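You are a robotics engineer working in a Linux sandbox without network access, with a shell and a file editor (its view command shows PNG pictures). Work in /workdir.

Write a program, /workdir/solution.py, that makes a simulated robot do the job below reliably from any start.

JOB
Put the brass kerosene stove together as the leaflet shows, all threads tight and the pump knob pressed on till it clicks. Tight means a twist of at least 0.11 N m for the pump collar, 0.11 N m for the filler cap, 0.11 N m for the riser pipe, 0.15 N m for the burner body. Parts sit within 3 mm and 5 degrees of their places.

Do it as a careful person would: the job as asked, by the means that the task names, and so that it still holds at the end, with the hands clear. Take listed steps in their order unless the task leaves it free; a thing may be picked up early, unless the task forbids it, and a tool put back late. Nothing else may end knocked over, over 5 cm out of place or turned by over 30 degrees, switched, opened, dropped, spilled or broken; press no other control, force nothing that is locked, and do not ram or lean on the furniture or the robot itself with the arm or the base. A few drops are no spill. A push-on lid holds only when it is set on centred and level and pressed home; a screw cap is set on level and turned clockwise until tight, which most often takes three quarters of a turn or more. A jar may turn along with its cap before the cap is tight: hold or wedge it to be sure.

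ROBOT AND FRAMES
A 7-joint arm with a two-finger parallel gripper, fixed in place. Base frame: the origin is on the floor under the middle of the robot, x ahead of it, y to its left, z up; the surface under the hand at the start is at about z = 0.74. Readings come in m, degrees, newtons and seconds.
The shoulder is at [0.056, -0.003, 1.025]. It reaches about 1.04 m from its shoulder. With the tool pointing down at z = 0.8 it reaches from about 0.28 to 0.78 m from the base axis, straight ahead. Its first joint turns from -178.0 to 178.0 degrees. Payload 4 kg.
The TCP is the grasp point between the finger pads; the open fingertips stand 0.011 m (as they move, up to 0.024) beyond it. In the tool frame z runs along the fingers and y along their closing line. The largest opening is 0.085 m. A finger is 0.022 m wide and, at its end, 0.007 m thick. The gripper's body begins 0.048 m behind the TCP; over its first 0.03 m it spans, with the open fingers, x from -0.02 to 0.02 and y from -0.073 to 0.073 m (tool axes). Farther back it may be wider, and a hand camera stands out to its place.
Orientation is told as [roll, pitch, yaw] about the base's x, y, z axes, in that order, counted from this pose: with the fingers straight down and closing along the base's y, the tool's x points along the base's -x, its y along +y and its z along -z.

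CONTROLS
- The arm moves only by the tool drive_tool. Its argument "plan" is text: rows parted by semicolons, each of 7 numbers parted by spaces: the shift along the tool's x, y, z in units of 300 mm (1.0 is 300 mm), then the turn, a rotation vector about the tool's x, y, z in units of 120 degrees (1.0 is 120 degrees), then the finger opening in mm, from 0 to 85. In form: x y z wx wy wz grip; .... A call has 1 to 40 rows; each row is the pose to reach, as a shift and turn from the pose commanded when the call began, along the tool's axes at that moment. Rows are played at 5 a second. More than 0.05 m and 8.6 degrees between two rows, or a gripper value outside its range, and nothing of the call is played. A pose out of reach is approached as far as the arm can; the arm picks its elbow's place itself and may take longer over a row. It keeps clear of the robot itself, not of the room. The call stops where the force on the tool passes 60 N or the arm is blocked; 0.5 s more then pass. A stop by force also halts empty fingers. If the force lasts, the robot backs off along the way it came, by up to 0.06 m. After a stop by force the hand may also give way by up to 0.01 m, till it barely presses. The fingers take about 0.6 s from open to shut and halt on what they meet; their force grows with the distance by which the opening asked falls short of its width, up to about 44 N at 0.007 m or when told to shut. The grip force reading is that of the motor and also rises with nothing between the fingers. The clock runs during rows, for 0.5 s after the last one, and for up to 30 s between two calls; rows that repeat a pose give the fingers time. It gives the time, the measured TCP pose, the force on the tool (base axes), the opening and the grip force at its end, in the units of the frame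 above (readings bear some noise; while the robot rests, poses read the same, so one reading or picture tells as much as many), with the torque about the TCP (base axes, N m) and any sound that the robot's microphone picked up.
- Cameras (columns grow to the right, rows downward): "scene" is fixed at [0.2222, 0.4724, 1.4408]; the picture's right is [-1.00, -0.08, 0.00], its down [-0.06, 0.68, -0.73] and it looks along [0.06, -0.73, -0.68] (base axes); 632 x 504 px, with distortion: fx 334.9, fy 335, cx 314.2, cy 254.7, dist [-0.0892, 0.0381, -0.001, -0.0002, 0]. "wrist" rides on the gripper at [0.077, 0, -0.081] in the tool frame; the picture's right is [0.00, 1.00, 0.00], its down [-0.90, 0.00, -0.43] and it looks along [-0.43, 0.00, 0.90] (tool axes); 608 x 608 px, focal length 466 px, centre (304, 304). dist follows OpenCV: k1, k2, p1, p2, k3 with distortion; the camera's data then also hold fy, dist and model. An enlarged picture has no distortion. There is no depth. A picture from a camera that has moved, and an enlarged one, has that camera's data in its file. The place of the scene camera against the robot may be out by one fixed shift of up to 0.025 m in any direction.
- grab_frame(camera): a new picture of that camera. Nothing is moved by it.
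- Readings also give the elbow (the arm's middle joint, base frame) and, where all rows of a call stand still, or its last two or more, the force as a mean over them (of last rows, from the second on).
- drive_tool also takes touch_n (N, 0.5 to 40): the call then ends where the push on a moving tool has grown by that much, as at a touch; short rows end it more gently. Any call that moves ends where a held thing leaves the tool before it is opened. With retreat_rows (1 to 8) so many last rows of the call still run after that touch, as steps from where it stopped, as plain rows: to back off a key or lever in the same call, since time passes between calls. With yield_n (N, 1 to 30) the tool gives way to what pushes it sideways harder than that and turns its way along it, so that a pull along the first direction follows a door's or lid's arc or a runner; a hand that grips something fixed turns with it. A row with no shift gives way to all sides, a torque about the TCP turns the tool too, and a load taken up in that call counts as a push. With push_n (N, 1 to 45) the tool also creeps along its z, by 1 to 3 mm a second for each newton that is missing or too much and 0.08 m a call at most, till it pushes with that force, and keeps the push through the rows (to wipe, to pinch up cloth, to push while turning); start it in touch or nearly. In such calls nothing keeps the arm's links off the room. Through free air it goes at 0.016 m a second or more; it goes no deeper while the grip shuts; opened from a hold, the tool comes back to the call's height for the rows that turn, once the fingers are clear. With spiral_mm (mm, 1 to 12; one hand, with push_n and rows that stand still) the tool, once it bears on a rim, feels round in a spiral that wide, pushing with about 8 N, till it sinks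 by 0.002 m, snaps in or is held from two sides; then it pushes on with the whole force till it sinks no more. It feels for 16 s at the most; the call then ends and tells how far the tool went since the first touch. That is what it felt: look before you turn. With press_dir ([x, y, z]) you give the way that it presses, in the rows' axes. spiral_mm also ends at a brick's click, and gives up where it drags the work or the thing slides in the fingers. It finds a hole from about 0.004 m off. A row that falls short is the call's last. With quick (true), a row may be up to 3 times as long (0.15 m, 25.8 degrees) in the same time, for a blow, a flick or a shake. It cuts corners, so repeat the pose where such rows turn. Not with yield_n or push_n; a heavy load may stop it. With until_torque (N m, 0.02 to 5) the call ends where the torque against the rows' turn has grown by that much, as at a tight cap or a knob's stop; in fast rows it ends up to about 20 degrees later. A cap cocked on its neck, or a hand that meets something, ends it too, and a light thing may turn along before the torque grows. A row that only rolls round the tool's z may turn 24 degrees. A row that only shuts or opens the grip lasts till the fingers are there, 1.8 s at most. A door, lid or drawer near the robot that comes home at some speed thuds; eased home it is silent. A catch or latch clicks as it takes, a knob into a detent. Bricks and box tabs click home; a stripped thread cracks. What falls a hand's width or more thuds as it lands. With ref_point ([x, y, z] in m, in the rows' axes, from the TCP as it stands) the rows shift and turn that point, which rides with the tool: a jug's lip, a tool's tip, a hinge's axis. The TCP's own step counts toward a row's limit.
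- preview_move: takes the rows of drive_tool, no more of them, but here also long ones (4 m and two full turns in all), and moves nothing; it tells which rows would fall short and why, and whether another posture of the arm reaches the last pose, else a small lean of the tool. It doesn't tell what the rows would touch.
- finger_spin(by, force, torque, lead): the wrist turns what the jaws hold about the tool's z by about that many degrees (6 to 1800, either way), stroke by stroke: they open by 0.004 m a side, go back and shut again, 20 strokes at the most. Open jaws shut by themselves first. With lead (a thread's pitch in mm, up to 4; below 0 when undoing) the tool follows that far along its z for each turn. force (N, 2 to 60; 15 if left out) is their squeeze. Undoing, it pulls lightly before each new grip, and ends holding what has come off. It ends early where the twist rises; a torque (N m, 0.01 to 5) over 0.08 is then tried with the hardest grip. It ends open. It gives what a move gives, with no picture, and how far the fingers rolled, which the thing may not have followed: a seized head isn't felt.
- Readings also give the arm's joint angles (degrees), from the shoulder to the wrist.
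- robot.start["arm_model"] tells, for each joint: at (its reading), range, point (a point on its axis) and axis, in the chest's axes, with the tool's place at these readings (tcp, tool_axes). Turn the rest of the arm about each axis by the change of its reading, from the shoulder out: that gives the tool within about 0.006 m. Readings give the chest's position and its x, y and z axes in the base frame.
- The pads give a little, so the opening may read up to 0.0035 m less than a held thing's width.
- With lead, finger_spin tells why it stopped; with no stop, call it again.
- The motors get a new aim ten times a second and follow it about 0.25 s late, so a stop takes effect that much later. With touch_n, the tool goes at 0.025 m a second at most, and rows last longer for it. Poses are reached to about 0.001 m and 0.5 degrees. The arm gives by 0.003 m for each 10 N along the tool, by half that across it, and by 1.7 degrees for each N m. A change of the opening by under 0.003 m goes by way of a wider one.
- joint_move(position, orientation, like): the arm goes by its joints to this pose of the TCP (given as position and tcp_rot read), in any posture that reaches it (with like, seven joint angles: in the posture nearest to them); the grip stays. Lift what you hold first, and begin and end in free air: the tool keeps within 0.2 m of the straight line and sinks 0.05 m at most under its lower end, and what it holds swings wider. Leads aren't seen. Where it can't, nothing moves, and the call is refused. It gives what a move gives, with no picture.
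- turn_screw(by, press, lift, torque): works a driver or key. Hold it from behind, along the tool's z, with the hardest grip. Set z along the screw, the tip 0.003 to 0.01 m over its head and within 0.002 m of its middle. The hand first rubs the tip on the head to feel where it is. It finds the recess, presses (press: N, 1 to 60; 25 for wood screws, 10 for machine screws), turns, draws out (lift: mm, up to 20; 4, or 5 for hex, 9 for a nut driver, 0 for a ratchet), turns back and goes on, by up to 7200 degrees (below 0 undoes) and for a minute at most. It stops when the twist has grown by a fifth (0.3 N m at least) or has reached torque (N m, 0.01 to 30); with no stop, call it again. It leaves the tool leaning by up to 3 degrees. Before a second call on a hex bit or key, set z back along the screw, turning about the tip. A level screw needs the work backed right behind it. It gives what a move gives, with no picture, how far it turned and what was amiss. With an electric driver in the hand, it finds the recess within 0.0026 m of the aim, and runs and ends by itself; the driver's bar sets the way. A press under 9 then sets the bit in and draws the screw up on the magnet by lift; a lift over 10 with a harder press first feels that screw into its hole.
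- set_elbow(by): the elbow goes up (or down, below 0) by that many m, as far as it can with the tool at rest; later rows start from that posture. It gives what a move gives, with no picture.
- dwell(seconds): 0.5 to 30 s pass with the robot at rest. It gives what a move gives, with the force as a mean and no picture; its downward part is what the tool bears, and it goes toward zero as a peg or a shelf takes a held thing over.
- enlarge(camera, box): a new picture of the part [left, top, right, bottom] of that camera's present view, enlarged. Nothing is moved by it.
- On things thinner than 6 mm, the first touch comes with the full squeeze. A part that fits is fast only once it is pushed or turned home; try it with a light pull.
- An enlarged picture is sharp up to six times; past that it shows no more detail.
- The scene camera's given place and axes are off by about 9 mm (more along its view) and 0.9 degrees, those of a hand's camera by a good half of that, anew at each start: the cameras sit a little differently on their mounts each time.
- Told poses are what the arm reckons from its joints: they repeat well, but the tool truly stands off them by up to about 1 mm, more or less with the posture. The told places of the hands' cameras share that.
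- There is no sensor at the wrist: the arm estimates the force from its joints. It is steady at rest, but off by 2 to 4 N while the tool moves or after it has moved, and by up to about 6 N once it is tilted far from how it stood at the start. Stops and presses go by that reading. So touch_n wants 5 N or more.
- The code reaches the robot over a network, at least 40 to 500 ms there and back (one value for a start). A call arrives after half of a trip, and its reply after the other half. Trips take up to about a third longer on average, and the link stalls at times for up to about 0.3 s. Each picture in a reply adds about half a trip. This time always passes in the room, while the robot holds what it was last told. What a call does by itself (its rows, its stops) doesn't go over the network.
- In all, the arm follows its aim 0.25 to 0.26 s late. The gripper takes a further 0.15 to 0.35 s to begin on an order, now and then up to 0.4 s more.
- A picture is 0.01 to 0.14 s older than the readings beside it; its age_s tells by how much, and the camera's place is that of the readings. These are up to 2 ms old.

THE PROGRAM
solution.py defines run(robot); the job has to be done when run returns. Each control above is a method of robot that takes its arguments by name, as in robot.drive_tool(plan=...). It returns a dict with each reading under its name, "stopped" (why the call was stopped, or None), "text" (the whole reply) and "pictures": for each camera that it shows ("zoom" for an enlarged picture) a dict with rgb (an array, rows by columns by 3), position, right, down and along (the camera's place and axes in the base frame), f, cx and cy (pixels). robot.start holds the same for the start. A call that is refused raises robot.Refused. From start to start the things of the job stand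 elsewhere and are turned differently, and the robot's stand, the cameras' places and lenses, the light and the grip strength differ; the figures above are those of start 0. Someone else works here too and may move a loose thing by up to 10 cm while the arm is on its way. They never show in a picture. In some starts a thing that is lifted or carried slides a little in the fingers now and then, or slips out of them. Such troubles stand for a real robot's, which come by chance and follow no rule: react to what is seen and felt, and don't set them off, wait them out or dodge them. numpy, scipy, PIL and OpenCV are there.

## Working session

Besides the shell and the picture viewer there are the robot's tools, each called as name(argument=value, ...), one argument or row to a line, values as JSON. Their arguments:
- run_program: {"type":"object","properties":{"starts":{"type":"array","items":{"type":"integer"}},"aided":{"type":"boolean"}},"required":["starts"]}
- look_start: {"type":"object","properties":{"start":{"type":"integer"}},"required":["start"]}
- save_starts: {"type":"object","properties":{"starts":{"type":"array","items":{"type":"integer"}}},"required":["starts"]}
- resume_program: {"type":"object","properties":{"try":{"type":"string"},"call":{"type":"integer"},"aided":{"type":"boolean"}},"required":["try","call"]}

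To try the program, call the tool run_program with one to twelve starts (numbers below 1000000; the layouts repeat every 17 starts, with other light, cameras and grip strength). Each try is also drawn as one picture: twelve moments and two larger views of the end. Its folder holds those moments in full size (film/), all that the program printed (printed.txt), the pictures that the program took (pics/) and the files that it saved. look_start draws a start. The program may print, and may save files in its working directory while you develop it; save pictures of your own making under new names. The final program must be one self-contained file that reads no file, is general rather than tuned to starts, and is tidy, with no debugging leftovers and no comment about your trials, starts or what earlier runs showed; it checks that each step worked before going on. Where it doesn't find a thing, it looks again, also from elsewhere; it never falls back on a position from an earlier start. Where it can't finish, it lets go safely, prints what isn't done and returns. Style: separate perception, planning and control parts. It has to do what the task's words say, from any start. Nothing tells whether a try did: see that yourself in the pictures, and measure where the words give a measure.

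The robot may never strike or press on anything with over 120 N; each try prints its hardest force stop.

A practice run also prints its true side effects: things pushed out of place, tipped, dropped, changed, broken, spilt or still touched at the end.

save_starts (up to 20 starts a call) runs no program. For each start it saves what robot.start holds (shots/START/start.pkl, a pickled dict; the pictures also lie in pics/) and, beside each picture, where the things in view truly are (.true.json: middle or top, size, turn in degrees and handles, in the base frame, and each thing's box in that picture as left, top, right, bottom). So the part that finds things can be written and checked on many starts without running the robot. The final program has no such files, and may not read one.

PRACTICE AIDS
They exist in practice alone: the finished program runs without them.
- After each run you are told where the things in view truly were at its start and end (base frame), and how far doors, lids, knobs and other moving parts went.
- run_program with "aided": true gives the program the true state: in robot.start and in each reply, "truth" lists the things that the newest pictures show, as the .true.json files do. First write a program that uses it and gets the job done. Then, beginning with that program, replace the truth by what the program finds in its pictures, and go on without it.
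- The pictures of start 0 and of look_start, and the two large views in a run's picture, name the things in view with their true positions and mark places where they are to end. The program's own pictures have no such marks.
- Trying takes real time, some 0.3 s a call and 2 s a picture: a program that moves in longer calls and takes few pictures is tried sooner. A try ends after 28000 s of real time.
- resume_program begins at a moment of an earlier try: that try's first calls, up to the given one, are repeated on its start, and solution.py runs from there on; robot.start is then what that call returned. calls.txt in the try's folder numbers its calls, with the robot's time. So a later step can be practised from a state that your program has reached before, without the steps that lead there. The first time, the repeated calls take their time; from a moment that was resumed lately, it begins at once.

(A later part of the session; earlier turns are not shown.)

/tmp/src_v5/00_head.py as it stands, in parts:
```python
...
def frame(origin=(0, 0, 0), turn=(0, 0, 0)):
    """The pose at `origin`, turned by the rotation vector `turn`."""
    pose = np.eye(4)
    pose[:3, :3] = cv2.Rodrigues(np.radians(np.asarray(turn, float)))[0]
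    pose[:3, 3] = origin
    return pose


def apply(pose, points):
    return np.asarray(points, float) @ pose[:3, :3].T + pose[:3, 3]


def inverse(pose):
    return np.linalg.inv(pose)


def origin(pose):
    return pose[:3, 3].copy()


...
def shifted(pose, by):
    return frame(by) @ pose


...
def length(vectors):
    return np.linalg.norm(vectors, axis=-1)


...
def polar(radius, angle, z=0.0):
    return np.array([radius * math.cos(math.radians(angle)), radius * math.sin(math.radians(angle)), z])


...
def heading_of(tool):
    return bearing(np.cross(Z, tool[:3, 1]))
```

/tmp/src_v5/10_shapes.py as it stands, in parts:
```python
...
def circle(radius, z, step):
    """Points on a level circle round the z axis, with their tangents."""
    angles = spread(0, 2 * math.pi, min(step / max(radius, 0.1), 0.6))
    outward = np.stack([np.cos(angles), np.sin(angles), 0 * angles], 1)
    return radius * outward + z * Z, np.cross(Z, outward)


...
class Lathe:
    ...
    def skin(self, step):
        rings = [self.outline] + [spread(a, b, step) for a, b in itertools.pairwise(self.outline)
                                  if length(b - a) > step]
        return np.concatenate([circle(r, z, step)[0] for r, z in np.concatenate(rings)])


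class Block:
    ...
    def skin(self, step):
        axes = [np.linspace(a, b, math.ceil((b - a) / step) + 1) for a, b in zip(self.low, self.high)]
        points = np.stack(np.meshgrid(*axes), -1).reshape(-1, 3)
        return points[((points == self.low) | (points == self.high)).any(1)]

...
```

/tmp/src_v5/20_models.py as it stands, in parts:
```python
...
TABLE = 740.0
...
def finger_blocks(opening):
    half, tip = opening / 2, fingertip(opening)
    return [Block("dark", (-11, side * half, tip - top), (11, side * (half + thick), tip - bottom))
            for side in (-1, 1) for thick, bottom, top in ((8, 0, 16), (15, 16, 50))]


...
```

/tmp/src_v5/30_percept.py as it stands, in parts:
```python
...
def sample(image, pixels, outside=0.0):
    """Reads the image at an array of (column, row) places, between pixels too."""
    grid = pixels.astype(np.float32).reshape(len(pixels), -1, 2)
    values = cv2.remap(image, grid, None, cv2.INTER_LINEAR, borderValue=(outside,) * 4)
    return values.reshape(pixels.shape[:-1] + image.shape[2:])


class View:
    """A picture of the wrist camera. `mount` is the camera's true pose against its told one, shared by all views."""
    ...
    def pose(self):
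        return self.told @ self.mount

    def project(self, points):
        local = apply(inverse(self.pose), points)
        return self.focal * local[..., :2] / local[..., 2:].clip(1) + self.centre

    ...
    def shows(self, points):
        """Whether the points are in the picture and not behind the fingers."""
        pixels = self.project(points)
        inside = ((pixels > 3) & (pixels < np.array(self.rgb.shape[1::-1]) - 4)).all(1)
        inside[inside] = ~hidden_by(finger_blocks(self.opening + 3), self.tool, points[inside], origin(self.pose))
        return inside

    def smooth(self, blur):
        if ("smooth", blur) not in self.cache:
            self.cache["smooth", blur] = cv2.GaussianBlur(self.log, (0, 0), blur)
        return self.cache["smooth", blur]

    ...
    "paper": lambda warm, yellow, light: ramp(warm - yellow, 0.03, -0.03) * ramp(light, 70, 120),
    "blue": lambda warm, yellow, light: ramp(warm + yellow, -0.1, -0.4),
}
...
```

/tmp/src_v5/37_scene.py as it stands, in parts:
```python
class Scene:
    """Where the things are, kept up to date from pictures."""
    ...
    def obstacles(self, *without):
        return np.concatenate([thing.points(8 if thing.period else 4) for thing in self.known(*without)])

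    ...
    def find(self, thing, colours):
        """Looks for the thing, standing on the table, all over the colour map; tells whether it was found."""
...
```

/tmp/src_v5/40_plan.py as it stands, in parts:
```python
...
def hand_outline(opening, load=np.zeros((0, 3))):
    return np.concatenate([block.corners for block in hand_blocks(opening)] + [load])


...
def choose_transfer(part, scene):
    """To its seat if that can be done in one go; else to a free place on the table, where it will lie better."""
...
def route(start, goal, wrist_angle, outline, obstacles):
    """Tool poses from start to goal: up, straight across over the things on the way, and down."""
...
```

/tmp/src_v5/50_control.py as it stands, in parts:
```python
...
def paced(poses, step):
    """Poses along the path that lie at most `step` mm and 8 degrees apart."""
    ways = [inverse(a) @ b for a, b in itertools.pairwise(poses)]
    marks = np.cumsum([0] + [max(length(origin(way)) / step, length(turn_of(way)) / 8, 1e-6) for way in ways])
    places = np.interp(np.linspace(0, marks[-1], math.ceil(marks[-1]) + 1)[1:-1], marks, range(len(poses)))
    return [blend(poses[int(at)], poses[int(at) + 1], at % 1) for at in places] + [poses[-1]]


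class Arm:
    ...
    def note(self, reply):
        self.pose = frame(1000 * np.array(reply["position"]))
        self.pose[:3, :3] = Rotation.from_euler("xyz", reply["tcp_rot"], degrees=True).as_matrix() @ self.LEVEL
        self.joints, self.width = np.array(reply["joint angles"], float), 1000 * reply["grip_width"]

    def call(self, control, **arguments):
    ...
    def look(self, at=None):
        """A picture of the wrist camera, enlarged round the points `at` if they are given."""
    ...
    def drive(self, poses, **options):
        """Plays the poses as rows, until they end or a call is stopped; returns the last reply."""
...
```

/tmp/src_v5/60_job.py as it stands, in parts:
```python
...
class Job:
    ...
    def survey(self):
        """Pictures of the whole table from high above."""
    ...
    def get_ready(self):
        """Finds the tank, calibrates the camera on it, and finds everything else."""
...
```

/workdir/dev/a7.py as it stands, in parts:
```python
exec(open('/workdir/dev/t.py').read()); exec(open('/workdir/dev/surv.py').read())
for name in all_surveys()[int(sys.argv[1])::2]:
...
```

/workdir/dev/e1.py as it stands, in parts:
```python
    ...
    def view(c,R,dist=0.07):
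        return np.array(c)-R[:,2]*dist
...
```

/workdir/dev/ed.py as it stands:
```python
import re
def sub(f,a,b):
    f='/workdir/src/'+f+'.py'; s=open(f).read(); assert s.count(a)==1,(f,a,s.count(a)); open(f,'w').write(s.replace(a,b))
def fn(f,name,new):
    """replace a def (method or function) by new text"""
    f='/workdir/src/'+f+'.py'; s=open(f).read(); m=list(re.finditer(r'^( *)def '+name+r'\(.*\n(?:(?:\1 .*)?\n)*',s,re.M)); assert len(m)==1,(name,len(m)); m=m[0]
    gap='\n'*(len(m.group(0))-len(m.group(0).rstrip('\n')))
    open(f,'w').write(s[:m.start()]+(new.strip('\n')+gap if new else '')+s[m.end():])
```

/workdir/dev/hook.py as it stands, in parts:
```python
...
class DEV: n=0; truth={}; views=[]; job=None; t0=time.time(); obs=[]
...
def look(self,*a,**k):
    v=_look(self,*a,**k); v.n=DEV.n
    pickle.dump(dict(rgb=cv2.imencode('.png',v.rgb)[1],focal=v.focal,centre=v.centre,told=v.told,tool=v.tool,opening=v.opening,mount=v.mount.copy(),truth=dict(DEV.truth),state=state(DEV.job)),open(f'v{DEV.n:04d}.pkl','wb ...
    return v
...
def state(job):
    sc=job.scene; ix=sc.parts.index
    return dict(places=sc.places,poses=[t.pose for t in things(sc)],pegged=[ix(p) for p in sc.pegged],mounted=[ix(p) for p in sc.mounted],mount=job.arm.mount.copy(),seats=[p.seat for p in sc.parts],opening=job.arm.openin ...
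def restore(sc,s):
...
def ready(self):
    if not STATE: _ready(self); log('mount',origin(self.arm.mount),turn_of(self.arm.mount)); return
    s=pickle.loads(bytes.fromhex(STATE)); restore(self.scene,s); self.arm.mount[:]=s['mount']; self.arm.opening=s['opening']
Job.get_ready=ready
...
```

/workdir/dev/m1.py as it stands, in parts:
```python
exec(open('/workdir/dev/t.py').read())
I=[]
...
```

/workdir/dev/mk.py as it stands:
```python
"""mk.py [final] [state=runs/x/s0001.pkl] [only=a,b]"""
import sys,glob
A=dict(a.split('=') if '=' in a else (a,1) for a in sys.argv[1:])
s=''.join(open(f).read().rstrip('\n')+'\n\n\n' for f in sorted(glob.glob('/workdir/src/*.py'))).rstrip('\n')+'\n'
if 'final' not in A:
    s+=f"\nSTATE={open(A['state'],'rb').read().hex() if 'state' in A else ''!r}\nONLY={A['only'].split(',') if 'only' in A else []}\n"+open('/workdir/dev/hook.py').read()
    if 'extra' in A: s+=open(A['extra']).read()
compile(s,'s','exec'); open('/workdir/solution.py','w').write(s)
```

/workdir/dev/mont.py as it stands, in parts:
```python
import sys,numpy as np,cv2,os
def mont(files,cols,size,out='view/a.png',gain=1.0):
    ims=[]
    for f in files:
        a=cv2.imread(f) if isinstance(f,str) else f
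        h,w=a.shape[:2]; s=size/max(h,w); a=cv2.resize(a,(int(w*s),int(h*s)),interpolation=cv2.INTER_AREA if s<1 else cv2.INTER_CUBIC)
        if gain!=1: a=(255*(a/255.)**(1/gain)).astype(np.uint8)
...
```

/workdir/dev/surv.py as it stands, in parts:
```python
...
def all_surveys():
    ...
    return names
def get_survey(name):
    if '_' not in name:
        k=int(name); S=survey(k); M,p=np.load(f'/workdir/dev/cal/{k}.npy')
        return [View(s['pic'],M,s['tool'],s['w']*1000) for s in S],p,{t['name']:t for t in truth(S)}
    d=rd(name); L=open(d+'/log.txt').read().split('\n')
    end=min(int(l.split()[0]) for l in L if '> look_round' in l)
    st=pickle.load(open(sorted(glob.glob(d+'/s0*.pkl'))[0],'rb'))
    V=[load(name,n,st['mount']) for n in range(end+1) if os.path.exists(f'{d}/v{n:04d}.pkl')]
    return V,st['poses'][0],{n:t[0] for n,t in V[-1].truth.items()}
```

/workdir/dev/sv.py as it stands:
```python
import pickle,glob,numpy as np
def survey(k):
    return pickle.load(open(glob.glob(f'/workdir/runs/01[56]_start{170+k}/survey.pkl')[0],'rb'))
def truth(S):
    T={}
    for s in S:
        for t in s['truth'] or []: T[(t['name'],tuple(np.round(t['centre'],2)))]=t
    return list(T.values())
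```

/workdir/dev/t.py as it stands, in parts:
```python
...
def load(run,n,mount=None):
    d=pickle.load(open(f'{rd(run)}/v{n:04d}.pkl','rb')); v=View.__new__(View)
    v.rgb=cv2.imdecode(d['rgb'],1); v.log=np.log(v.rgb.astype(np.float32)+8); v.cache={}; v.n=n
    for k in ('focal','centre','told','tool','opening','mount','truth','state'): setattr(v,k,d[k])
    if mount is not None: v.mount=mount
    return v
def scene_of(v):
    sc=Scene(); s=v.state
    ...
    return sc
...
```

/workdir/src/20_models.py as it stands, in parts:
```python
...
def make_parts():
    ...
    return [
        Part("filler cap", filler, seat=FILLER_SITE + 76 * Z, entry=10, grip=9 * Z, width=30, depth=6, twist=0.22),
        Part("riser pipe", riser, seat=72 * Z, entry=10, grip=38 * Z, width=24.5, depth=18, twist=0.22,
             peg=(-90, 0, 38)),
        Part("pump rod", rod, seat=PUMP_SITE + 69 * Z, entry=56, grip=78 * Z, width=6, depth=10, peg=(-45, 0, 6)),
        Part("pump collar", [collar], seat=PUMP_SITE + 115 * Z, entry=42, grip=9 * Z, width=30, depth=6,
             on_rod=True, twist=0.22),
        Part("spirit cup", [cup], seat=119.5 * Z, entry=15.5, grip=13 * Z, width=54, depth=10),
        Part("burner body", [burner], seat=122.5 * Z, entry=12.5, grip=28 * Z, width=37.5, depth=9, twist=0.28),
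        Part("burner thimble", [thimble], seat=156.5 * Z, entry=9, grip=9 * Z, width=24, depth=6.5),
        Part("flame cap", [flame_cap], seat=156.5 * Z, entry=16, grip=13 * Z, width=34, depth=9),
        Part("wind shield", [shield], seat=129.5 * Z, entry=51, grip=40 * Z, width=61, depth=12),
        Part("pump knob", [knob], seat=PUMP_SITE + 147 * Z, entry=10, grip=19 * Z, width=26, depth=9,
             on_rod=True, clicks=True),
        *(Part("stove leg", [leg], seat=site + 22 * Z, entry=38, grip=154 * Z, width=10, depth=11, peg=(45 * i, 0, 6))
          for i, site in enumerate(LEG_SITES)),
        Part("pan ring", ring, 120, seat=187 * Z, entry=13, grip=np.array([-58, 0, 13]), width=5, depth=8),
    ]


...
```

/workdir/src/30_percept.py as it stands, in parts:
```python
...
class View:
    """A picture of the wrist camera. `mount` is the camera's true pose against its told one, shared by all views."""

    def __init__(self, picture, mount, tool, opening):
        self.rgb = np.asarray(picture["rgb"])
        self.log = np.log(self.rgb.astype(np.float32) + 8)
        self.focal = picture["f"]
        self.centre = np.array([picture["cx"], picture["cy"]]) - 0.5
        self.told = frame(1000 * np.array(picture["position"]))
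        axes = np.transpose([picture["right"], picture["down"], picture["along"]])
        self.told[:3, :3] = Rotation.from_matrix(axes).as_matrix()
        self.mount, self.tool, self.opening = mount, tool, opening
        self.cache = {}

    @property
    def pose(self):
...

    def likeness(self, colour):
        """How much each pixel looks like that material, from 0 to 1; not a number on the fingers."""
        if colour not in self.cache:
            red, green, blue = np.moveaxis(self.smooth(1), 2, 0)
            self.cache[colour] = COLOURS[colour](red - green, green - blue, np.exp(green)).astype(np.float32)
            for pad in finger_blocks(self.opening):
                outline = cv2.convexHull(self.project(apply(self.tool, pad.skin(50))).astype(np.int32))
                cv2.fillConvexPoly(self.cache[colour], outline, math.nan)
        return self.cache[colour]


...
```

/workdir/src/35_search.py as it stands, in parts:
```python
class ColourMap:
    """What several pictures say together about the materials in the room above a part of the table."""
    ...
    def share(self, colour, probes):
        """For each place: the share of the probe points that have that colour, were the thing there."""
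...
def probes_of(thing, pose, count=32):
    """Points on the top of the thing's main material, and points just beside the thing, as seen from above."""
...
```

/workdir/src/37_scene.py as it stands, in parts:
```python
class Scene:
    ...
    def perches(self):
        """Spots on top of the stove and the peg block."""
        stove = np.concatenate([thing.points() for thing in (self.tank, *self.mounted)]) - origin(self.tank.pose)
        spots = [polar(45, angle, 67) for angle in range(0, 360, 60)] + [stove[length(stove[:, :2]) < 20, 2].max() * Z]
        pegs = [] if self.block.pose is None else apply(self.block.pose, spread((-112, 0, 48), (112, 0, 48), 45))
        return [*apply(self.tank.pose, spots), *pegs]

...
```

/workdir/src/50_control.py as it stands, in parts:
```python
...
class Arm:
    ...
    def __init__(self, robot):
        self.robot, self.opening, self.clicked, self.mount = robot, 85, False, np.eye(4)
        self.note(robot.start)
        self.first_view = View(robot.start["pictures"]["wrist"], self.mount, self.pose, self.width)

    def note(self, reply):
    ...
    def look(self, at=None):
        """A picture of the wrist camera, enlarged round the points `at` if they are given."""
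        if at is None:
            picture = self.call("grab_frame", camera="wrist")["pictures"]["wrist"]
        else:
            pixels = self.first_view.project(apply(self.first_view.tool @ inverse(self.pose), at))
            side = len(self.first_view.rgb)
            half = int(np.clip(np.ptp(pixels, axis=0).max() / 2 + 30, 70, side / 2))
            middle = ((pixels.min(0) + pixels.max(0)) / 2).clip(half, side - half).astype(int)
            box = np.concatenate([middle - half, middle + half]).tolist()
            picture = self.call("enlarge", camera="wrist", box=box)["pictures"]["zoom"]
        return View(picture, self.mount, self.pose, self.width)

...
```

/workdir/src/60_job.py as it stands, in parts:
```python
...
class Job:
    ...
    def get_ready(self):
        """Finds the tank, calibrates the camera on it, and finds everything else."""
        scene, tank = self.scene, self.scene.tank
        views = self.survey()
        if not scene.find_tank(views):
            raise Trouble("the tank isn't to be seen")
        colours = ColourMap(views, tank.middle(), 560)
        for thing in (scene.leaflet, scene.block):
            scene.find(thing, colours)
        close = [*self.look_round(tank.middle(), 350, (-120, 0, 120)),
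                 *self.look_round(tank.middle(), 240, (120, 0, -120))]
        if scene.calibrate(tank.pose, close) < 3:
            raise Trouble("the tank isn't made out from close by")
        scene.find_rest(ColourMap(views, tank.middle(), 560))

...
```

View /workdir/view/a.png

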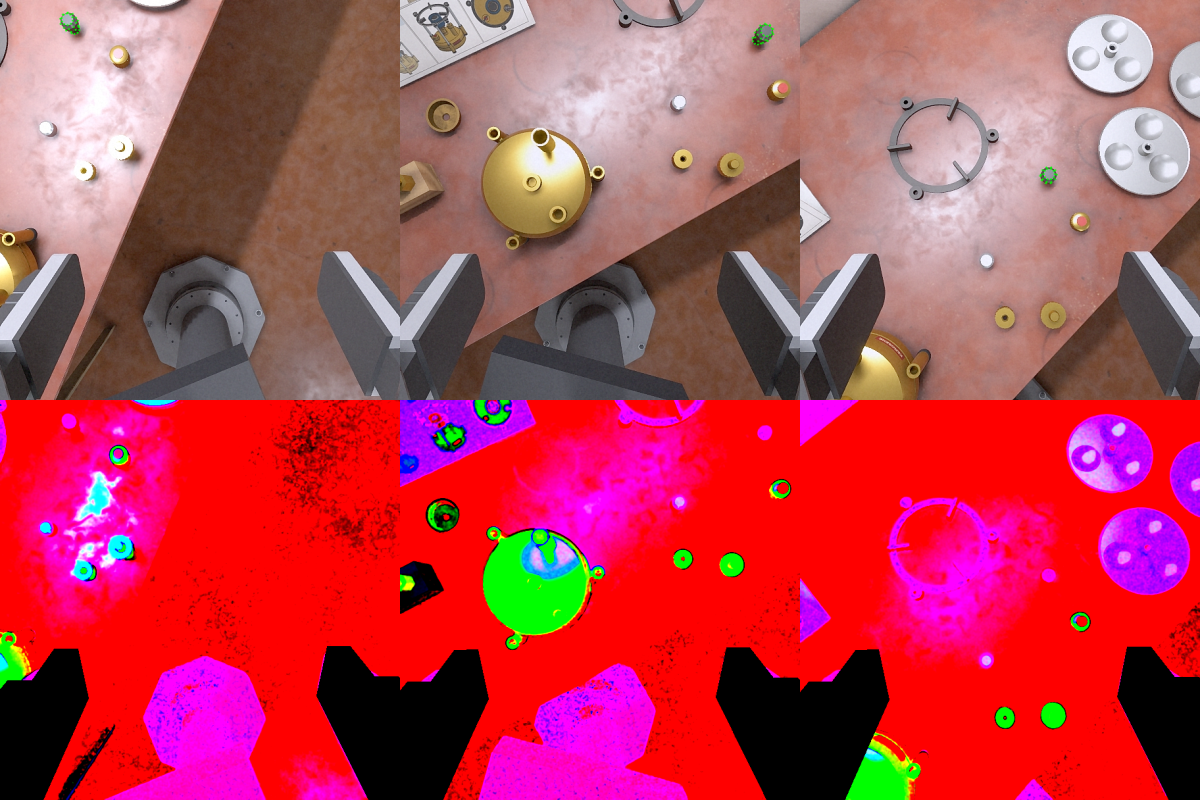

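```bash
cd /workdir && cat > dev/b2.py <<'EOF'
exec(open('/workdir/dev/t.py').read()); exec(open('/workdir/dev/surv.py').read())
rows=[]; names=all_surveys()
def wy(x): return np.median(x[:,0]-x[:,1]),np.median(x[:,1]-x[:,2])
for name in names:
    V,p,TR=get_survey(name); sc=Scene(); F=[]; per=[]
    for v in V:
        pts=np.concatenate([apply(v.tool,b.skin(2)) for b in finger_blocks(v.opening)[::2]]); x=sample(v.smooth(1),v.project(pts),np.nan); x=x[np.isfinite(x[:,0])]; F.append(x); per.append(wy(x))
    def at(n,r,dz):
        c=np.array(TR[n]['centre'])*1000; P=c+np.concatenate([circle(q,dz,1)[0] for q in r]); return wy(np.concatenate([sample(v.smooth(1),v.project(P[v.shows(P)])) for v in V if v.shows(P).any()]))
    rows.append([*wy(np.concatenate(F)),*at('pump knob',(3,6,9),13),*at('burner thimble',(3,6,9),8),*at('flame cap',(3,6,9),11),*at('pump knob',(45,50),-13),*at('burner body',(10,14),12),*at('peg block',(12,16),24),*np.std(per,0)])
R=np.array(rows); np.save('/tmp/wb.npy',R)
for i,n in enumerate('finger knob thimble cap table burner block'.split()):
    a=R[:,2*i:2*i+2]; d=a-R[:,:2]; print(f'{n:8s}',a.mean(0),a.std(0),a.min(0),a.max(0),' minus finger',d.mean(0),d.std(0))
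print('per view sd',R[:,-2:].mean(0),R[:,-2:].max(0)); print(R[names.index('29_49')])
EOF
timeout 500 python3 dev/b2.py
```

```text
finger   [0.12 0.12] [0.03 0.04] [ 0.05 -0.03] [0.17 0.2 ]  minus finger [0. 0.] [0. 0.]
knob     [0.07 0.08] [0.03 0.05] [ 0.01 -0.09] [0.14 0.17]  minus finger [-0.04 -0.04] [0.02 0.02]
thimble  [0.01 0.03] [0.02 0.03] [-0.03 -0.07] [0.07 0.1 ]  minus finger [-0.11 -0.09] [0.02 0.03]
cap      [0.08 0.11] [0.03 0.04] [ 0.01 -0.04] [0.15 0.2 ]  minus finger [-0.04 -0.01] [0.01 0.01]
table    [0.4  0.16] [0.09 0.06] [ 0.22 -0.03] [0.54 0.28]  minus finger [0.28 0.04] [0.08 0.05]
burner   [0.13 0.63] [0.1  0.28] [0.   0.02] [0.32 0.99]  minus finger [0.01 0.51] [0.1  0.28]
block    [0.27 0.35] [0.03 0.05] [0.19 0.19] [0.34 0.43]  minus finger [0.15 0.23] [0.02 0.02]
per view sd [0.02 0.02] [0.03 0.02]
[ 0.09 -0.03  0.02 -0.09  0.   -0.07  0.04 -0.04  0.29 -0.03  0.21  0.76  0.22  0.19  0.02  0.02]
```

```bash
cd /workdir && cat > /tmp/e.py <<'EOF'
exec(open('/workdir/dev/ed.py').read())
sub('30_percept','''    """A picture of the wrist camera. `mount` is the camera's true pose against its told one, shared by all views."""

    def __init__(self, picture, mount, tool, opening):
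''','''    """A picture of the wrist camera.

    All views share `mount`, the camera's true pose against its told one, and `tint`, its colour cast.
    """

    def __init__(self, picture, mount, tint, tool, opening):
''')
sub('30_percept','''        self.mount, self.tool, self.opening = mount, tool, opening
''','''        self.mount, self.tint, self.tool, self.opening = mount, tint, tool, opening
''')
sub('30_percept','''np.moveaxis(self.smooth(1), 2, 0)''','''np.moveaxis(self.smooth(1) - self.tint, 2, 0)''')
sub('30_percept','''    def likeness(self, colour):''','''    def cast(self):
        """How far the fingertips' colour is from their own warm grey."""
        tips = np.concatenate([pad.skin(2) for pad in finger_blocks(self.opening)[::2]])
        seen = sample(self.smooth(1), self.project(apply(self.tool, tips)), math.nan)
        return np.nanmedian(seen - seen[:, 1:2], axis=0) - (0.12, 0, -0.12)

    def likeness(self, colour):''')
sub('50_control','''        self.robot, self.opening, self.clicked, self.mount = robot, 85, False, np.eye(4)
        self.note(robot.start)
        self.first_view = View(robot.start["pictures"]["wrist"], self.mount, self.pose, self.width)
''','''        self.robot, self.opening, self.clicked = robot, 85, False
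        self.mount, self.tint = np.eye(4), np.zeros(3, np.float32)
        self.note(robot.start)
        self.first_view = View(robot.start["pictures"]["wrist"], self.mount, self.tint, self.pose, self.width)
''')
sub('50_control','''        return View(picture, self.mount, self.pose, self.width)''','''        return View(picture, self.mount, self.tint, self.pose, self.width)''')
sub('60_job','''        views = self.survey()
        if not scene.find_tank''','''        views = self.survey()
        self.arm.tint[:] = np.median([view.cast() for view in (self.arm.first_view, *views)], axis=0)
        if not scene.find_tank''')
s=open('/workdir/dev/hook.py').read()
s=s.replace("mount=v.mount.copy(),truth","mount=v.mount.copy(),tint=v.tint.copy(),truth").replace("return dict(places=sc.places,","return dict(tint=job.arm.tint.copy(),places=sc.places,").replace("self.arm.opening=s['opening']","self.arm.opening=s['opening']; self.arm.tint[:]=s.get('tint',0)")
open('/workdir/dev/hook.py','w').write(s)
s=open('/workdir/dev/t.py').read()
s=s.replace("    if mount is not None: v.mount=mount\n","    if mount is not None: v.mount=mount\n    v.tint=d.get('tint',np.zeros(3,np.float32))\n")
open('/workdir/dev/t.py','w').write(s)
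s=open('/workdir/dev/surv.py').read()
s=s.replace("def get_survey(name):","def get_survey(name):\n    V,p,T=_get(name); t=np.median([v.cast() for v in V],0).astype(np.float32)\n    for v in V: v.tint=t\n    return V,p,T\ndef _get(name):").replace("View(s['pic'],M,","View(s['pic'],M,0,")
open('/workdir/dev/surv.py','w').write(s)
EOF
python3 /tmp/e.py
cat > dev/b3.py <<'EOF'
exec(open('/workdir/dev/t.py').read()); exec(open('/workdir/dev/surv.py').read())
R={}
for name in all_surveys()[int(sys.argv[1])::2]:
    V,p,TR=get_survey(name); sc=Scene(); sc.tank.pose=p; cm=ColourMap(V,origin(p),560)
    for t in (sc.leaflet,sc.block,sc.parts[13]): sc.find(t,cm)
    free=KDTree(sc.obstacles()[:,:2]).query(cm.places[...,:2],distance_upper_bound=9)[0]>8
    for t in sc.parts:
        if t.peg or t.period: continue
        on,be=probes_of(t,frame(TABLE*Z)); c=t.shapes[0].colour; a,b,g=cm.share(c,on),cm.share(c,be),cm.share('red',be)
        near=length(cm.places[...,:2]-np.array(TR[t.name]['centre'][:2])*1000)<(12 if name=='9' else 8)
        for k,s in dict(v1=a*g,v2=a*g*(1-b),v3=(a-b)*g).items():
            s=s*free; true=s[near].max(); pk=(s==cv2.dilate(s,cv2.getStructuringElement(cv2.MORPH_ELLIPSE,(9,9))))&(s>true)
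            s=s.copy(); n=0
            while n<60:
                cell=np.unravel_index(s.argmax(),s.shape)
                if near[cell]: break
                cv2.circle(s,cell[::-1],6,0,-1); n+=1
            R.setdefault((t.name,k),[]).append((n,true,name))
pickle.dump(R,open(f'/tmp/rank{sys.argv[1]}.pkl','wb'))
EOF
cat > dev/b3s.py <<'EOF'
import pickle,numpy as np
A,B=[pickle.load(open(f'/tmp/rank{i}.pkl','rb')) for i in (0,1)]
for k in A:
    L=A[k]+B[k]; print(k,'ranks',[(n,s) for n,_,s in sorted(L,reverse=True)[:4]],'min score %.2f'%min(x[1] for x in L))
EOF
export OMP_NUM_THREADS=1; (timeout 550 python3 dev/b3.py 0 & timeout 550 python3 dev/b3.py 1; wait); python3 dev/b3s.py
```

```text
('filler cap', 'v1') ranks [(3, '24_1'), (3, '8'), (3, '29_50'), (3, '24_8')] min score 0.43
('filler cap', 'v2') ranks [(3, '8'), (2, '14'), (2, '4'), (2, '16')] min score 0.43
('filler cap', 'v3') ranks [(3, '8'), (2, '14'), (2, '4'), (2, '16')] min score 0.43
('pump collar', 'v1') ranks [(1, '24_7'), (1, '7'), (1, '25_9'), (1, '17_6')] min score 0.52
('pump collar', 'v2') ranks [(2, '29_48'), (1, '7'), (1, '25_9'), (1, '17_6')] min score 0.45
('pump collar', 'v3') ranks [(2, '29_48'), (1, '7'), (1, '25_9'), (1, '17_6')] min score 0.44
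('spirit cup', 'v1') ranks [(0, '16'), (0, '3'), (0, '27_18'), (0, '1')] min score 0.53
('spirit cup', 'v2') ranks [(0, '16'), (0, '3'), (0, '27_18'), (0, '1')] min score 0.53
('spirit cup', 'v3') ranks [(0, '16'), (0, '3'), (0, '27_18'), (0, '1')] min score 0.53
('burner body', 'v1') ranks [(0, '24_1'), (0, '24_7'), (0, '27_18'), (0, '7')] min score 0.60
('burner body', 'v2') ranks [(0, '24_1'), (0, '24_7'), (0, '27_18'), (0, '7')] min score 0.60
('burner body', 'v3') ranks [(0, '24_1'), (0, '24_7'), (0, '27_18'), (0, '7')] min score 0.60
('burner thimble', 'v1') ranks [(1, '6'), (1, '10'), (1, '29_48'), (0, '15')] min score 0.59
('burner thimble', 'v2') ranks [(2, '29_48'), (1, '6'), (1, '29_50'), (1, '10')] min score 0.42
('burner thimble', 'v3') ranks [(2, '29_48'), (1, '6'), (1, '29_50'), (1, '10')] min score 0.38
('flame cap', 'v1') ranks [(0, '28_21'), (0, '25_9'), (0, '13'), (0, '4')] min score 0.76
('flame cap', 'v2') ranks [(60, '8'), (0, '11'), (0, '24_1'), (0, '24_7')] min score 0.56
('flame cap', 'v3') ranks [(60, '8'), (0, '11'), (0, '24_1'), (0, '24_7')] min score 0.53
('wind shield', 'v1') ranks [(0, '7'), (0, '24_7'), (0, '15'), (0, '29_46')] min score 0.29
('wind shield', 'v2') ranks [(0, '7'), (0, '24_7'), (0, '15'), (0, '29_46')] min score 0.24
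('wind shield', 'v3') ranks [(0, '7'), (0, '24_7'), (0, '29_46'), (0, '15')] min score 0.17
('pump knob', 'v1') ranks [(2, '15'), (2, '29_46'), (2, '16'), (2, '24_5')] min score 0.60
('pump knob', 'v2') ranks [(4, '2'), (2, '29_46'), (2, '11'), (2, '25_13')] min score 0.41
('pump knob', 'v3') ranks [(4, '2'), (3, '10'), (2, '29_46'), (2, '29_40')] min score 0.34
```

```bash
cd /workdir && sed -i 's/ramp(warm + yellow, -0.1, -0.4)/ramp(warm + yellow, -0.03, -0.3)/' src/30_percept.py; W=260 dev/lg.sh 29_49 "^236 " all | head -8; echo; W=330 dev/lg.sh 29_46 "^236 " all | sed -n 1,30p
```

```text
236 . drive 784.5 [605.8 421. 908.9] [0. 0. -65.4] F [0. -0.6 1.1] w 85.0 j [-6. 76.] 
237 < make_out pump knob 0.28 [626. 398. 756.] err [-154.4 467.6 2.6] tilt 90.1/0 [233, 235, 237]
237 > look_closely pump knob
237 > look_round 
238 TRUE MOVE leaflet [0.639, 0.512, 0.873] [0.648, 0.517, 0.873] yaw -49.0 -50.0 tilt 0
238 . drive 793.2 [621.7 469.2 908.5] [-0.4 20.2 170.6] F [0.7 -1.2 2.9] w 85.0 j [25. -51.] 
240 . drive 795.3 [627. 453.8 906.9] [0. 19.8 -141.3] F [0.3 1.1 2.6] w 85.0 j [5. 3.] 
242 . drive 797.4 [640.7 445.1 907.4] [0.1 20. -93.5] F [-2.2 0. 2.9] w 85.0 j [-15. 55.] 

236 . drive {'touch_n': 7} 791.8 [534.6 -304.9 919.6] [0. -0.1 150.3] F [-1.7 -2.1 2.1] w 25.6 j [-8. -1.] ['heard: snap', 'stopped in row 15: touch']
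236 > press_home pump knob
237 . drive {'touch_n': 15} 794.2 [534.9 -305. 919.6] [0. -0.1 150.3] F [-1.9 -1.8 2.3] w 25.6 j [-8. -1.] ['stopped in row 9: touch']
237 > release 
238 . drive 795.6 [535. -305.2 918.4] [0. -0.1 150.3] F [-1.7 -1.7 0.1] w 38.4 j [-8. -1.] 
239 . drive 797.2 [535.1 -305.7 964.4] [0. 0. 150.3] F [-1.3 -1.9 -0.8] w 38.4 j [-8. -0.] 
239 ===== stove leg 727
239 > put_on stove leg
239 > fetch stove leg
239 > approach stove leg
240 . drive 799.6 [537.1 -41.2 962.9] [0. -0.5 175.5] F [-1.4 -2.3 0.9] w 32.4 j [-15. -6.] 
242 < track peg block d [0.2 0.6 0.] sup 0.86 v[241, 242] err [0.7 0.1 0.] tilt 0.0/0
242 > grasp stove leg
243 . drive 801.7 [536.5 -41.3 948.3] [-0.1 0. 176.] F [-1.3 -1. -1.6] w 32.4 j [-17. -7.] 
244 . drive {'touch_n': 10} 804.3 [536.9 -41. 912.6] [-0.1 0. 176.] F [-1.1 -1.5 1.1] w 32.4 j [-16. -7.] 
245 . drive 805.6 [537. -41. 912.9] [-0.1 0. 176.] F [-1.3 -1.5 0.9] w 10.0 j [-16. -7.] 
246 . drive 807.8 [536.5 -40.7 963.2] [-0.1 0. 176.] F [-0.6 -2.7 -1.4] w 10.0 j [-17. -6.] 
246 > insert stove leg
246 > aim stove leg
247 . drive 813.5 [476.8 -373.3 1038.2] [0. 4. 139.2] F [6.2 -19.2 47.8] w 7.2 j [-3. -0.] 
247 TROUBLE in aim the hand didn't get there: out of reach
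247 > recover stove leg
247 > put_aside stove leg
247 > set_down 
248 . drive 817.1 [391. -341.2 1047.9] [-4.8 -34.7 -144.9] F [1.1 -0.4 -0.4] w 0.0 j [-12. 57.] ['heard: thud', 'stopped in row 14: the held thing left the tool']
248 TROUBLE in set_down it slipped from the fingers
248 > recover stove leg
248 > release 
249 . drive 818.5 [390.1 -342. 1047.3] [-4.8 -34.8 -145.2] F [0.6 0. -0.8] w 22.0 j [-12. 57.] 
250 . drive 819.9 [390.1 -342. 1047.4] [-4.8 -34.8 -145.2] F [0.6 0.1 -0.9] w 30.0 j [-12. 57.] 
```

View /workdir/runs/029_start46/film.png

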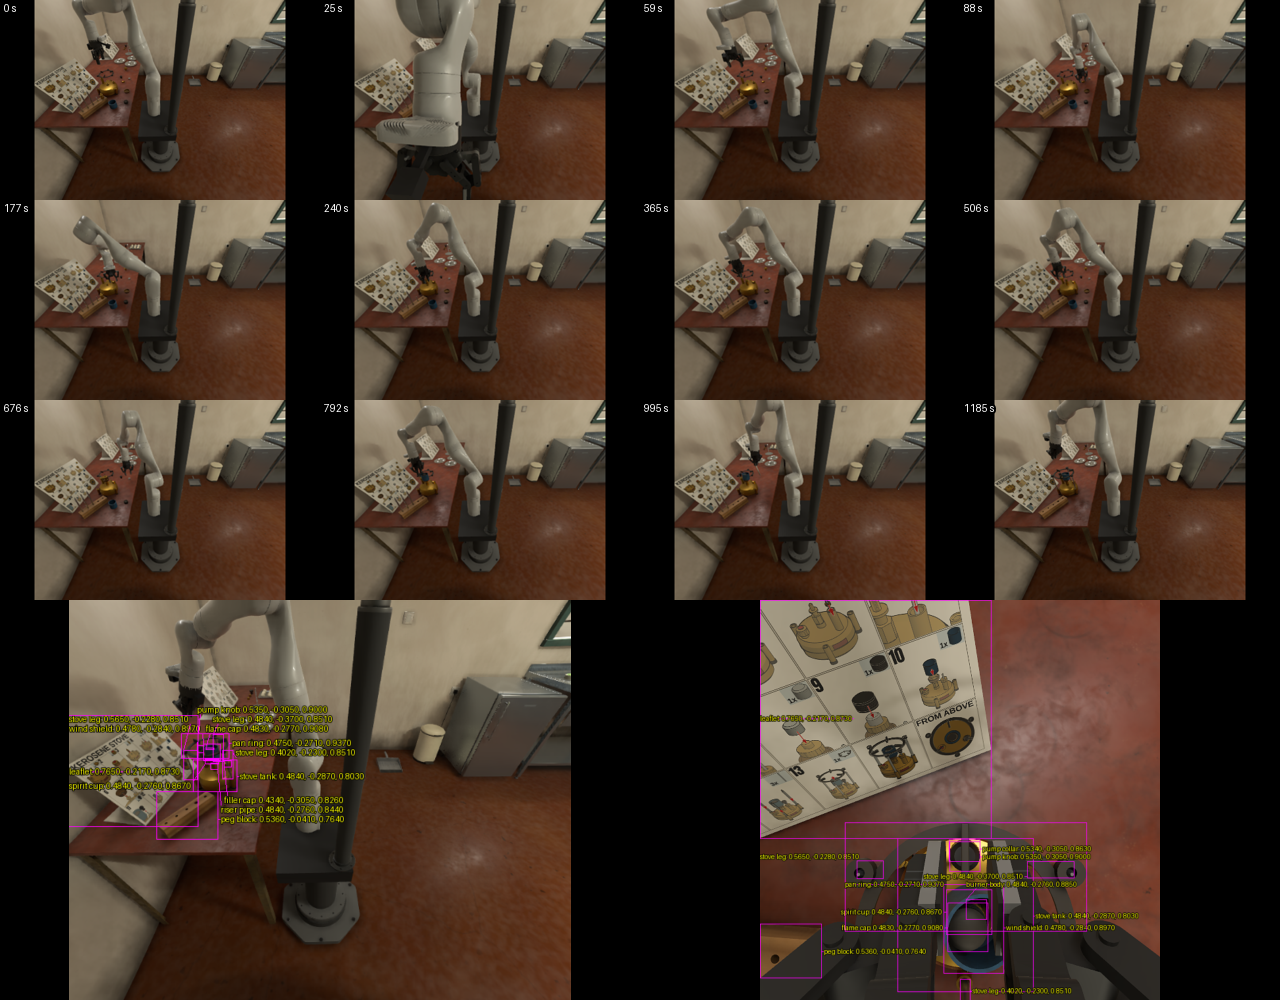

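```bash
cd /workdir && cat > /tmp/e2.py <<'EOF'
exec(open('/workdir/dev/t.py').read())
v=load('29_46',242); sc=scene_of(v); p=sc.parts[10]; pl=choose_transfer(p,sc)
start=shifted(pl.source@pl.grasp,50*Z); tool=pl.target@pl.grasp; goal=shifted(tool,polar(-15,heading_of(tool),p.entry+35)); ih=inverse(pl.grasp)
R=route(start,goal,-6,hand_outline(10,apply(ih,p.skin(20))),sc.obstacles(p))
for q in paced([start,*R],25): print(origin(q@ih).round(),end=' ')
EOF
python3 /tmp/e2.py; echo; grep -h "track_held" runs/0*/log.txt | sed 's/.*track_held \(.*\) True.* d \[\([^]]*\)\].*/\2 \1/' | awk '$3<-2.5{print $3,$4,$5}' | sort -n | tr '\n' ';'; echo; grep -h "left the tool" runs/0*/log.txt | sed 's/  */ /g' | cut -c1-150
```

```text
[536. -41. 820.] [536. -41. 844.] [536. -41. 868.] [536. -41. 892.] [536. -41. 916.] [536. -41. 940.] [533. -61. 940.] [528. -85. 940.] [ 523. -108.  940.] [ 519. -132.  940.] [ 514. -156.  940.] [ 509. -179.  940.] [ 505. -203.  940.] [ 500. -226.  940.] [ 495. -250.  940.] [ 491. -274.  940.] [ 486. -297.  940.] [ 481. -321.  940.] [ 477. -345.  940.] [ 474. -360.  931.] [ 474. -360.  907.] [ 474. -360.  883.] [ 474. -360.  859.] [ 474. -360.  835.] 
-7.3 burner thimble;-6.3 burner thimble;-5.3 pan ring;-5.2 stove leg;-4.9 burner thimble;-4.2 stove leg;-4.1 riser pipe;-4. stove leg;-4. stove leg;-3.5 spirit cup;-3.1 riser pipe;-3.1 stove leg;-3. stove leg;-2.9 stove leg;-2.8 stove leg;
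107 . drive 377.4 [422.2 318.6 817.2] [ -0.1 -0.2 -169.9] F [-0.1 0.1 -1.7] w 0.0 j [ -1. -31.] ['stopped in row 6: the held thing left the tool']
107 TROUBLE in grasp the hand didn't get there: stopped in row 6: the held thing left the tool; the commanded pose is now the measured one
107 TROUBLE in fetch the hand didn't get there: stopped in row 6: the held thing left the tool; the commanded pose is now the measured one
239 . drive 804.2 [504.8 339.5 957.1] [ -0.3 0.2 -143.4] F [-2.6 2.1 0. ] w 0.0 j [-8. -4.] ['heard: thud', 'stopped in row 14: the held thing left th
239 TROUBLE in aim the hand didn't get there: stopped in row 14: the held thing left the tool; the commanded pose is now the measured one
239 TROUBLE in insert the hand didn't get there: stopped in row 14: the held thing left the tool; the commanded pose is now the measured one
176 . drive 665.8 [653.1 159.2 918.5] [ 0.4 24.3 -161.2] F [-0.4 1. -0.4] w 0.0 j [-6. 1.] ['heard: thud', 'stopped in row 14: the held thing left the
176 TROUBLE in aim the hand didn't get there: stopped in row 14: the held thing left the tool; the commanded pose is now the measured one
176 TROUBLE in insert the hand didn't get there: stopped in row 14: the held thing left the tool; the commanded pose is now the measured one
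228 . drive {'touch_n': 7} 847.4 [707.3 -63.4 793.5] [ 0.1 8.2 171. ] F [-0.6 0.8 -1.5] w 0.0 j [ 5. -1.] ['stopped in row 1: the held thing left the 
48 . drive 92.7 [542.2 403.2 816.1] [ 0. -0.1 -140. ] F [ 1.7 0.4 -1. ] w 0.0 j [-13. -7.] ['stopped in row 7: the held thing left the tool']
48 TROUBLE in grasp the hand didn't get there: stopped in row 7: the held thing left the tool; the commanded pose is now the measured one
48 NOTE the hand didn't get there: stopped in row 7: the held thing left the tool; the commanded pose is now the measured one
204 . drive 334.9 [241. 374.5 873. ] [ 0. 0.2 -115.2] F [-0.4 1.1 -1.1] w 0.0 j [-13. -7.] ['stopped in row 7: the held thing left the tool']
352 . drive 590.5 [ 614.5 -409.8 820.3] [ 0.1 -0.1 86.5] F [-1.2 -0.8 -1.7] w 0.0 j [ 21. -50.] ['stopped in row 6: the held thing left the tool']
352 TROUBLE in grasp the hand didn't get there: stopped in row 6: the held thing left the tool; the commanded pose is now the measured one
352 NOTE the hand didn't get there: stopped in row 6: the held thing left the tool; the commanded pose is now the measured one
81 . drive 141.4 [563.6 -0.8 889.6] [ 0.1 0.1 137.4] F [ 0.2 1.8 -0.1] w 0.0 j [ 0. -42.] ['stopped in row 6: the held thing left the tool']
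81 TROUBLE in grasp the hand didn't get there: stopped in row 6: the held thing left the tool; the commanded pose is now the measured one
81 NOTE the hand didn't get there: stopped in row 6: the held thing left the tool; the commanded pose is now the measured one
516 . drive 1856.9 [581.6 497.7 800.7] [-10.3 5.6 139.4] F [ 0.9 -0.6 -0.8] w 0.0 j [ 20. -78.] ['stopped in row 6: the held thing left the tool']
326 . drive 1006.0 [ 389.8 -372.6 811.6] [ 0.6 -1.9 133. ] F [ 0.5 -0.3 -1.6] w 0.0 j [-6. -4.] ['stopped in row 6: the held thing left the tool']
525 . drive 1609.5 [ 389.1 -370.9 812.4] [ 2. -2. 95.8] F [ 0.5 1.7 -1.2] w 0.0 j [ 10. -29.] ['stopped in row 7: the held thing left the tool']
808 . drive 2290.5 [ 448.9 -419.4 942.6] [ 0.5 0.4 -174.5] F [0.7 1.1 1.5] w 0.0 j [-2. 52.] ['stopped in row 9: the held thing left the tool']
219 . drive 819.4 [477.8 166.5 930.4] [ -0.2 0.6 -164.6] F [-0.8 0.8 3. ] w 0.0 j [-1. -6.] ['stopped in row 11: the held thing left the tool']
248 . drive 817.1 [ 391. -341.2 1047.9] [ -4.8 -34.7 -144.9] F [ 1.1 -0.4 -0.4] w 0.0 j [-12. 57.] ['heard: thud', 'stopped in row 14: the held thing 
296 . drive 954.2 [ 300.2 -393. 816.7] [ -0.4 -41.9 -20.1] F [-0.5 -2.4 -0.5] w 0.0 j [ 11. -19.] ['stopped in row 6: the held thing left the tool']
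```

```bash
cd /workdir && cat > /tmp/x.py <<'EOF'

def run(robot):
    job=Job(robot); job.get_ready(); arm,sc=job.arm,job.scene; p=sc.parts[10]; pl=choose_transfer(p,sc); arm.opening=0
    tool=pl.target@pl.grasp; goal=shifted(tool,polar(-15,heading_of(tool),p.entry+35)); ih=inverse(pl.grasp)
    P=paced([arm.pose,*route(arm.pose,goal,arm.joints[6],hand_outline(10,apply(ih,p.skin(20))),sc.obstacles(p))],25)
    def tell():
        arm.look(); arm.call('grab_frame',camera='scene'); t=max(DEV.truth['stove leg'],key=lambda t:t['centre'][2]); print(origin(arm.pose),round(arm.width,1),np.array(t['centre'])*1000-apply(arm.pose@ih,89*Z),t['tilt'])
    tell(); arm.drive(P[:13]); tell(); arm.drive(P[13:19]); tell()
EOF
python3 dev/mk.py state=runs/029_start46/s0239.pkl extra=/tmp/x.py
```

```text
(no output)
```

resume_program(
  try="029_start46",
  call=246,
  aided=true,
)

```text
start 46: the program ran to its end; ended at 816 s after 9 calls; force stops 0; side effects: stove leg is still touched; picture: runs/030_start46/film.png
truly, at the start (base frame, m): stove tank middle [0.483, -0.287, 0.803], turned 0.0 degrees; pump rod middle [0.51, -0.079, 0.79], turned -124.0 degrees; spirit cup middle [0.315, -0.258, 0.747], turned 90.0 degrees; burner thimble middle [0.327, -0.48, 0.748], turned -106.0 degrees; flame cap middle [0.295, -0.107, 0.752], turned 61.0 degrees; wind shield middle [0.391, -0.065, 0.765], turned 126.0 degrees; stove leg middle [0.536, -0.041, 0.835], turned -124.0 degrees; stove leg middle [0.561, -0.004, 0.835], turned -124.0 degrees; stove leg middle [0.586, 0.033, 0.835], turned -124.0 degrees; pan ring middle [0.612, -0.599, 0.75], turned -117.0 degrees; filler cap middle [0.381, -0.422, 0.75], turned 115.0 degrees; riser pipe middle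 [0.485, -0.116, 0.809], turned -124.0 degrees; pump collar middle [0.547, -0.433, 0.748], turned 125.0 degrees; burner body middle [0.402, -0.682, 0.761], turned 9.0 degrees; pump knob middle [0.42, -0.506, 0.753], turned -46.0 degrees; peg block middle [0.536, -0.041, 0.764], turned 56.0 degrees
truly, at the end (base frame, m): stove tank middle [0.484, -0.288, 0.803], turned 0.0 degrees; spirit cup middle [0.484, -0.277, 0.867], turned 109.0 degrees; flame cap middle [0.483, -0.277, 0.908], turned 51.0 degrees; wind shield middle [0.48, -0.285, 0.897], turned 110.0 degrees; stove leg middle [0.469, -0.334, 1.006], turned -172.0 degrees; stove leg middle [0.561, -0.004, 0.835], turned -124.0 degrees; stove leg middle [0.586, 0.033, 0.835], turned -124.0 degrees; pan ring middle [0.612, -0.599, 0.75], turned -117.0 degrees; filler cap middle [0.434, -0.305, 0.826], turned 128.0 degrees; riser pipe middle [0.484, -0.276, 0.844], turned -149.0 degrees; pump collar middle [0.534, -0.305, 0.863], turned 136.0 degrees; burner body middle [0.484, -0.276, 0.885], turned 16.0 degrees; pump knob middle [0.535, -0.305, 0.9], turned -26.0 degrees; leaflet middle [0.765, -0.217, 0.873], turned -98.0 degrees
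[536.5 -40.7 963. ] 10.0 [ -0.5  -0.4 -20.1] 0
[ 503.9 -201.8 1105.8] 6.4 [ -1.3  -0.2 -21.9] 0
[ 477.5 -344.9 1106.3] 6.4 [ -8.6  10.6 -22.4] 8
```

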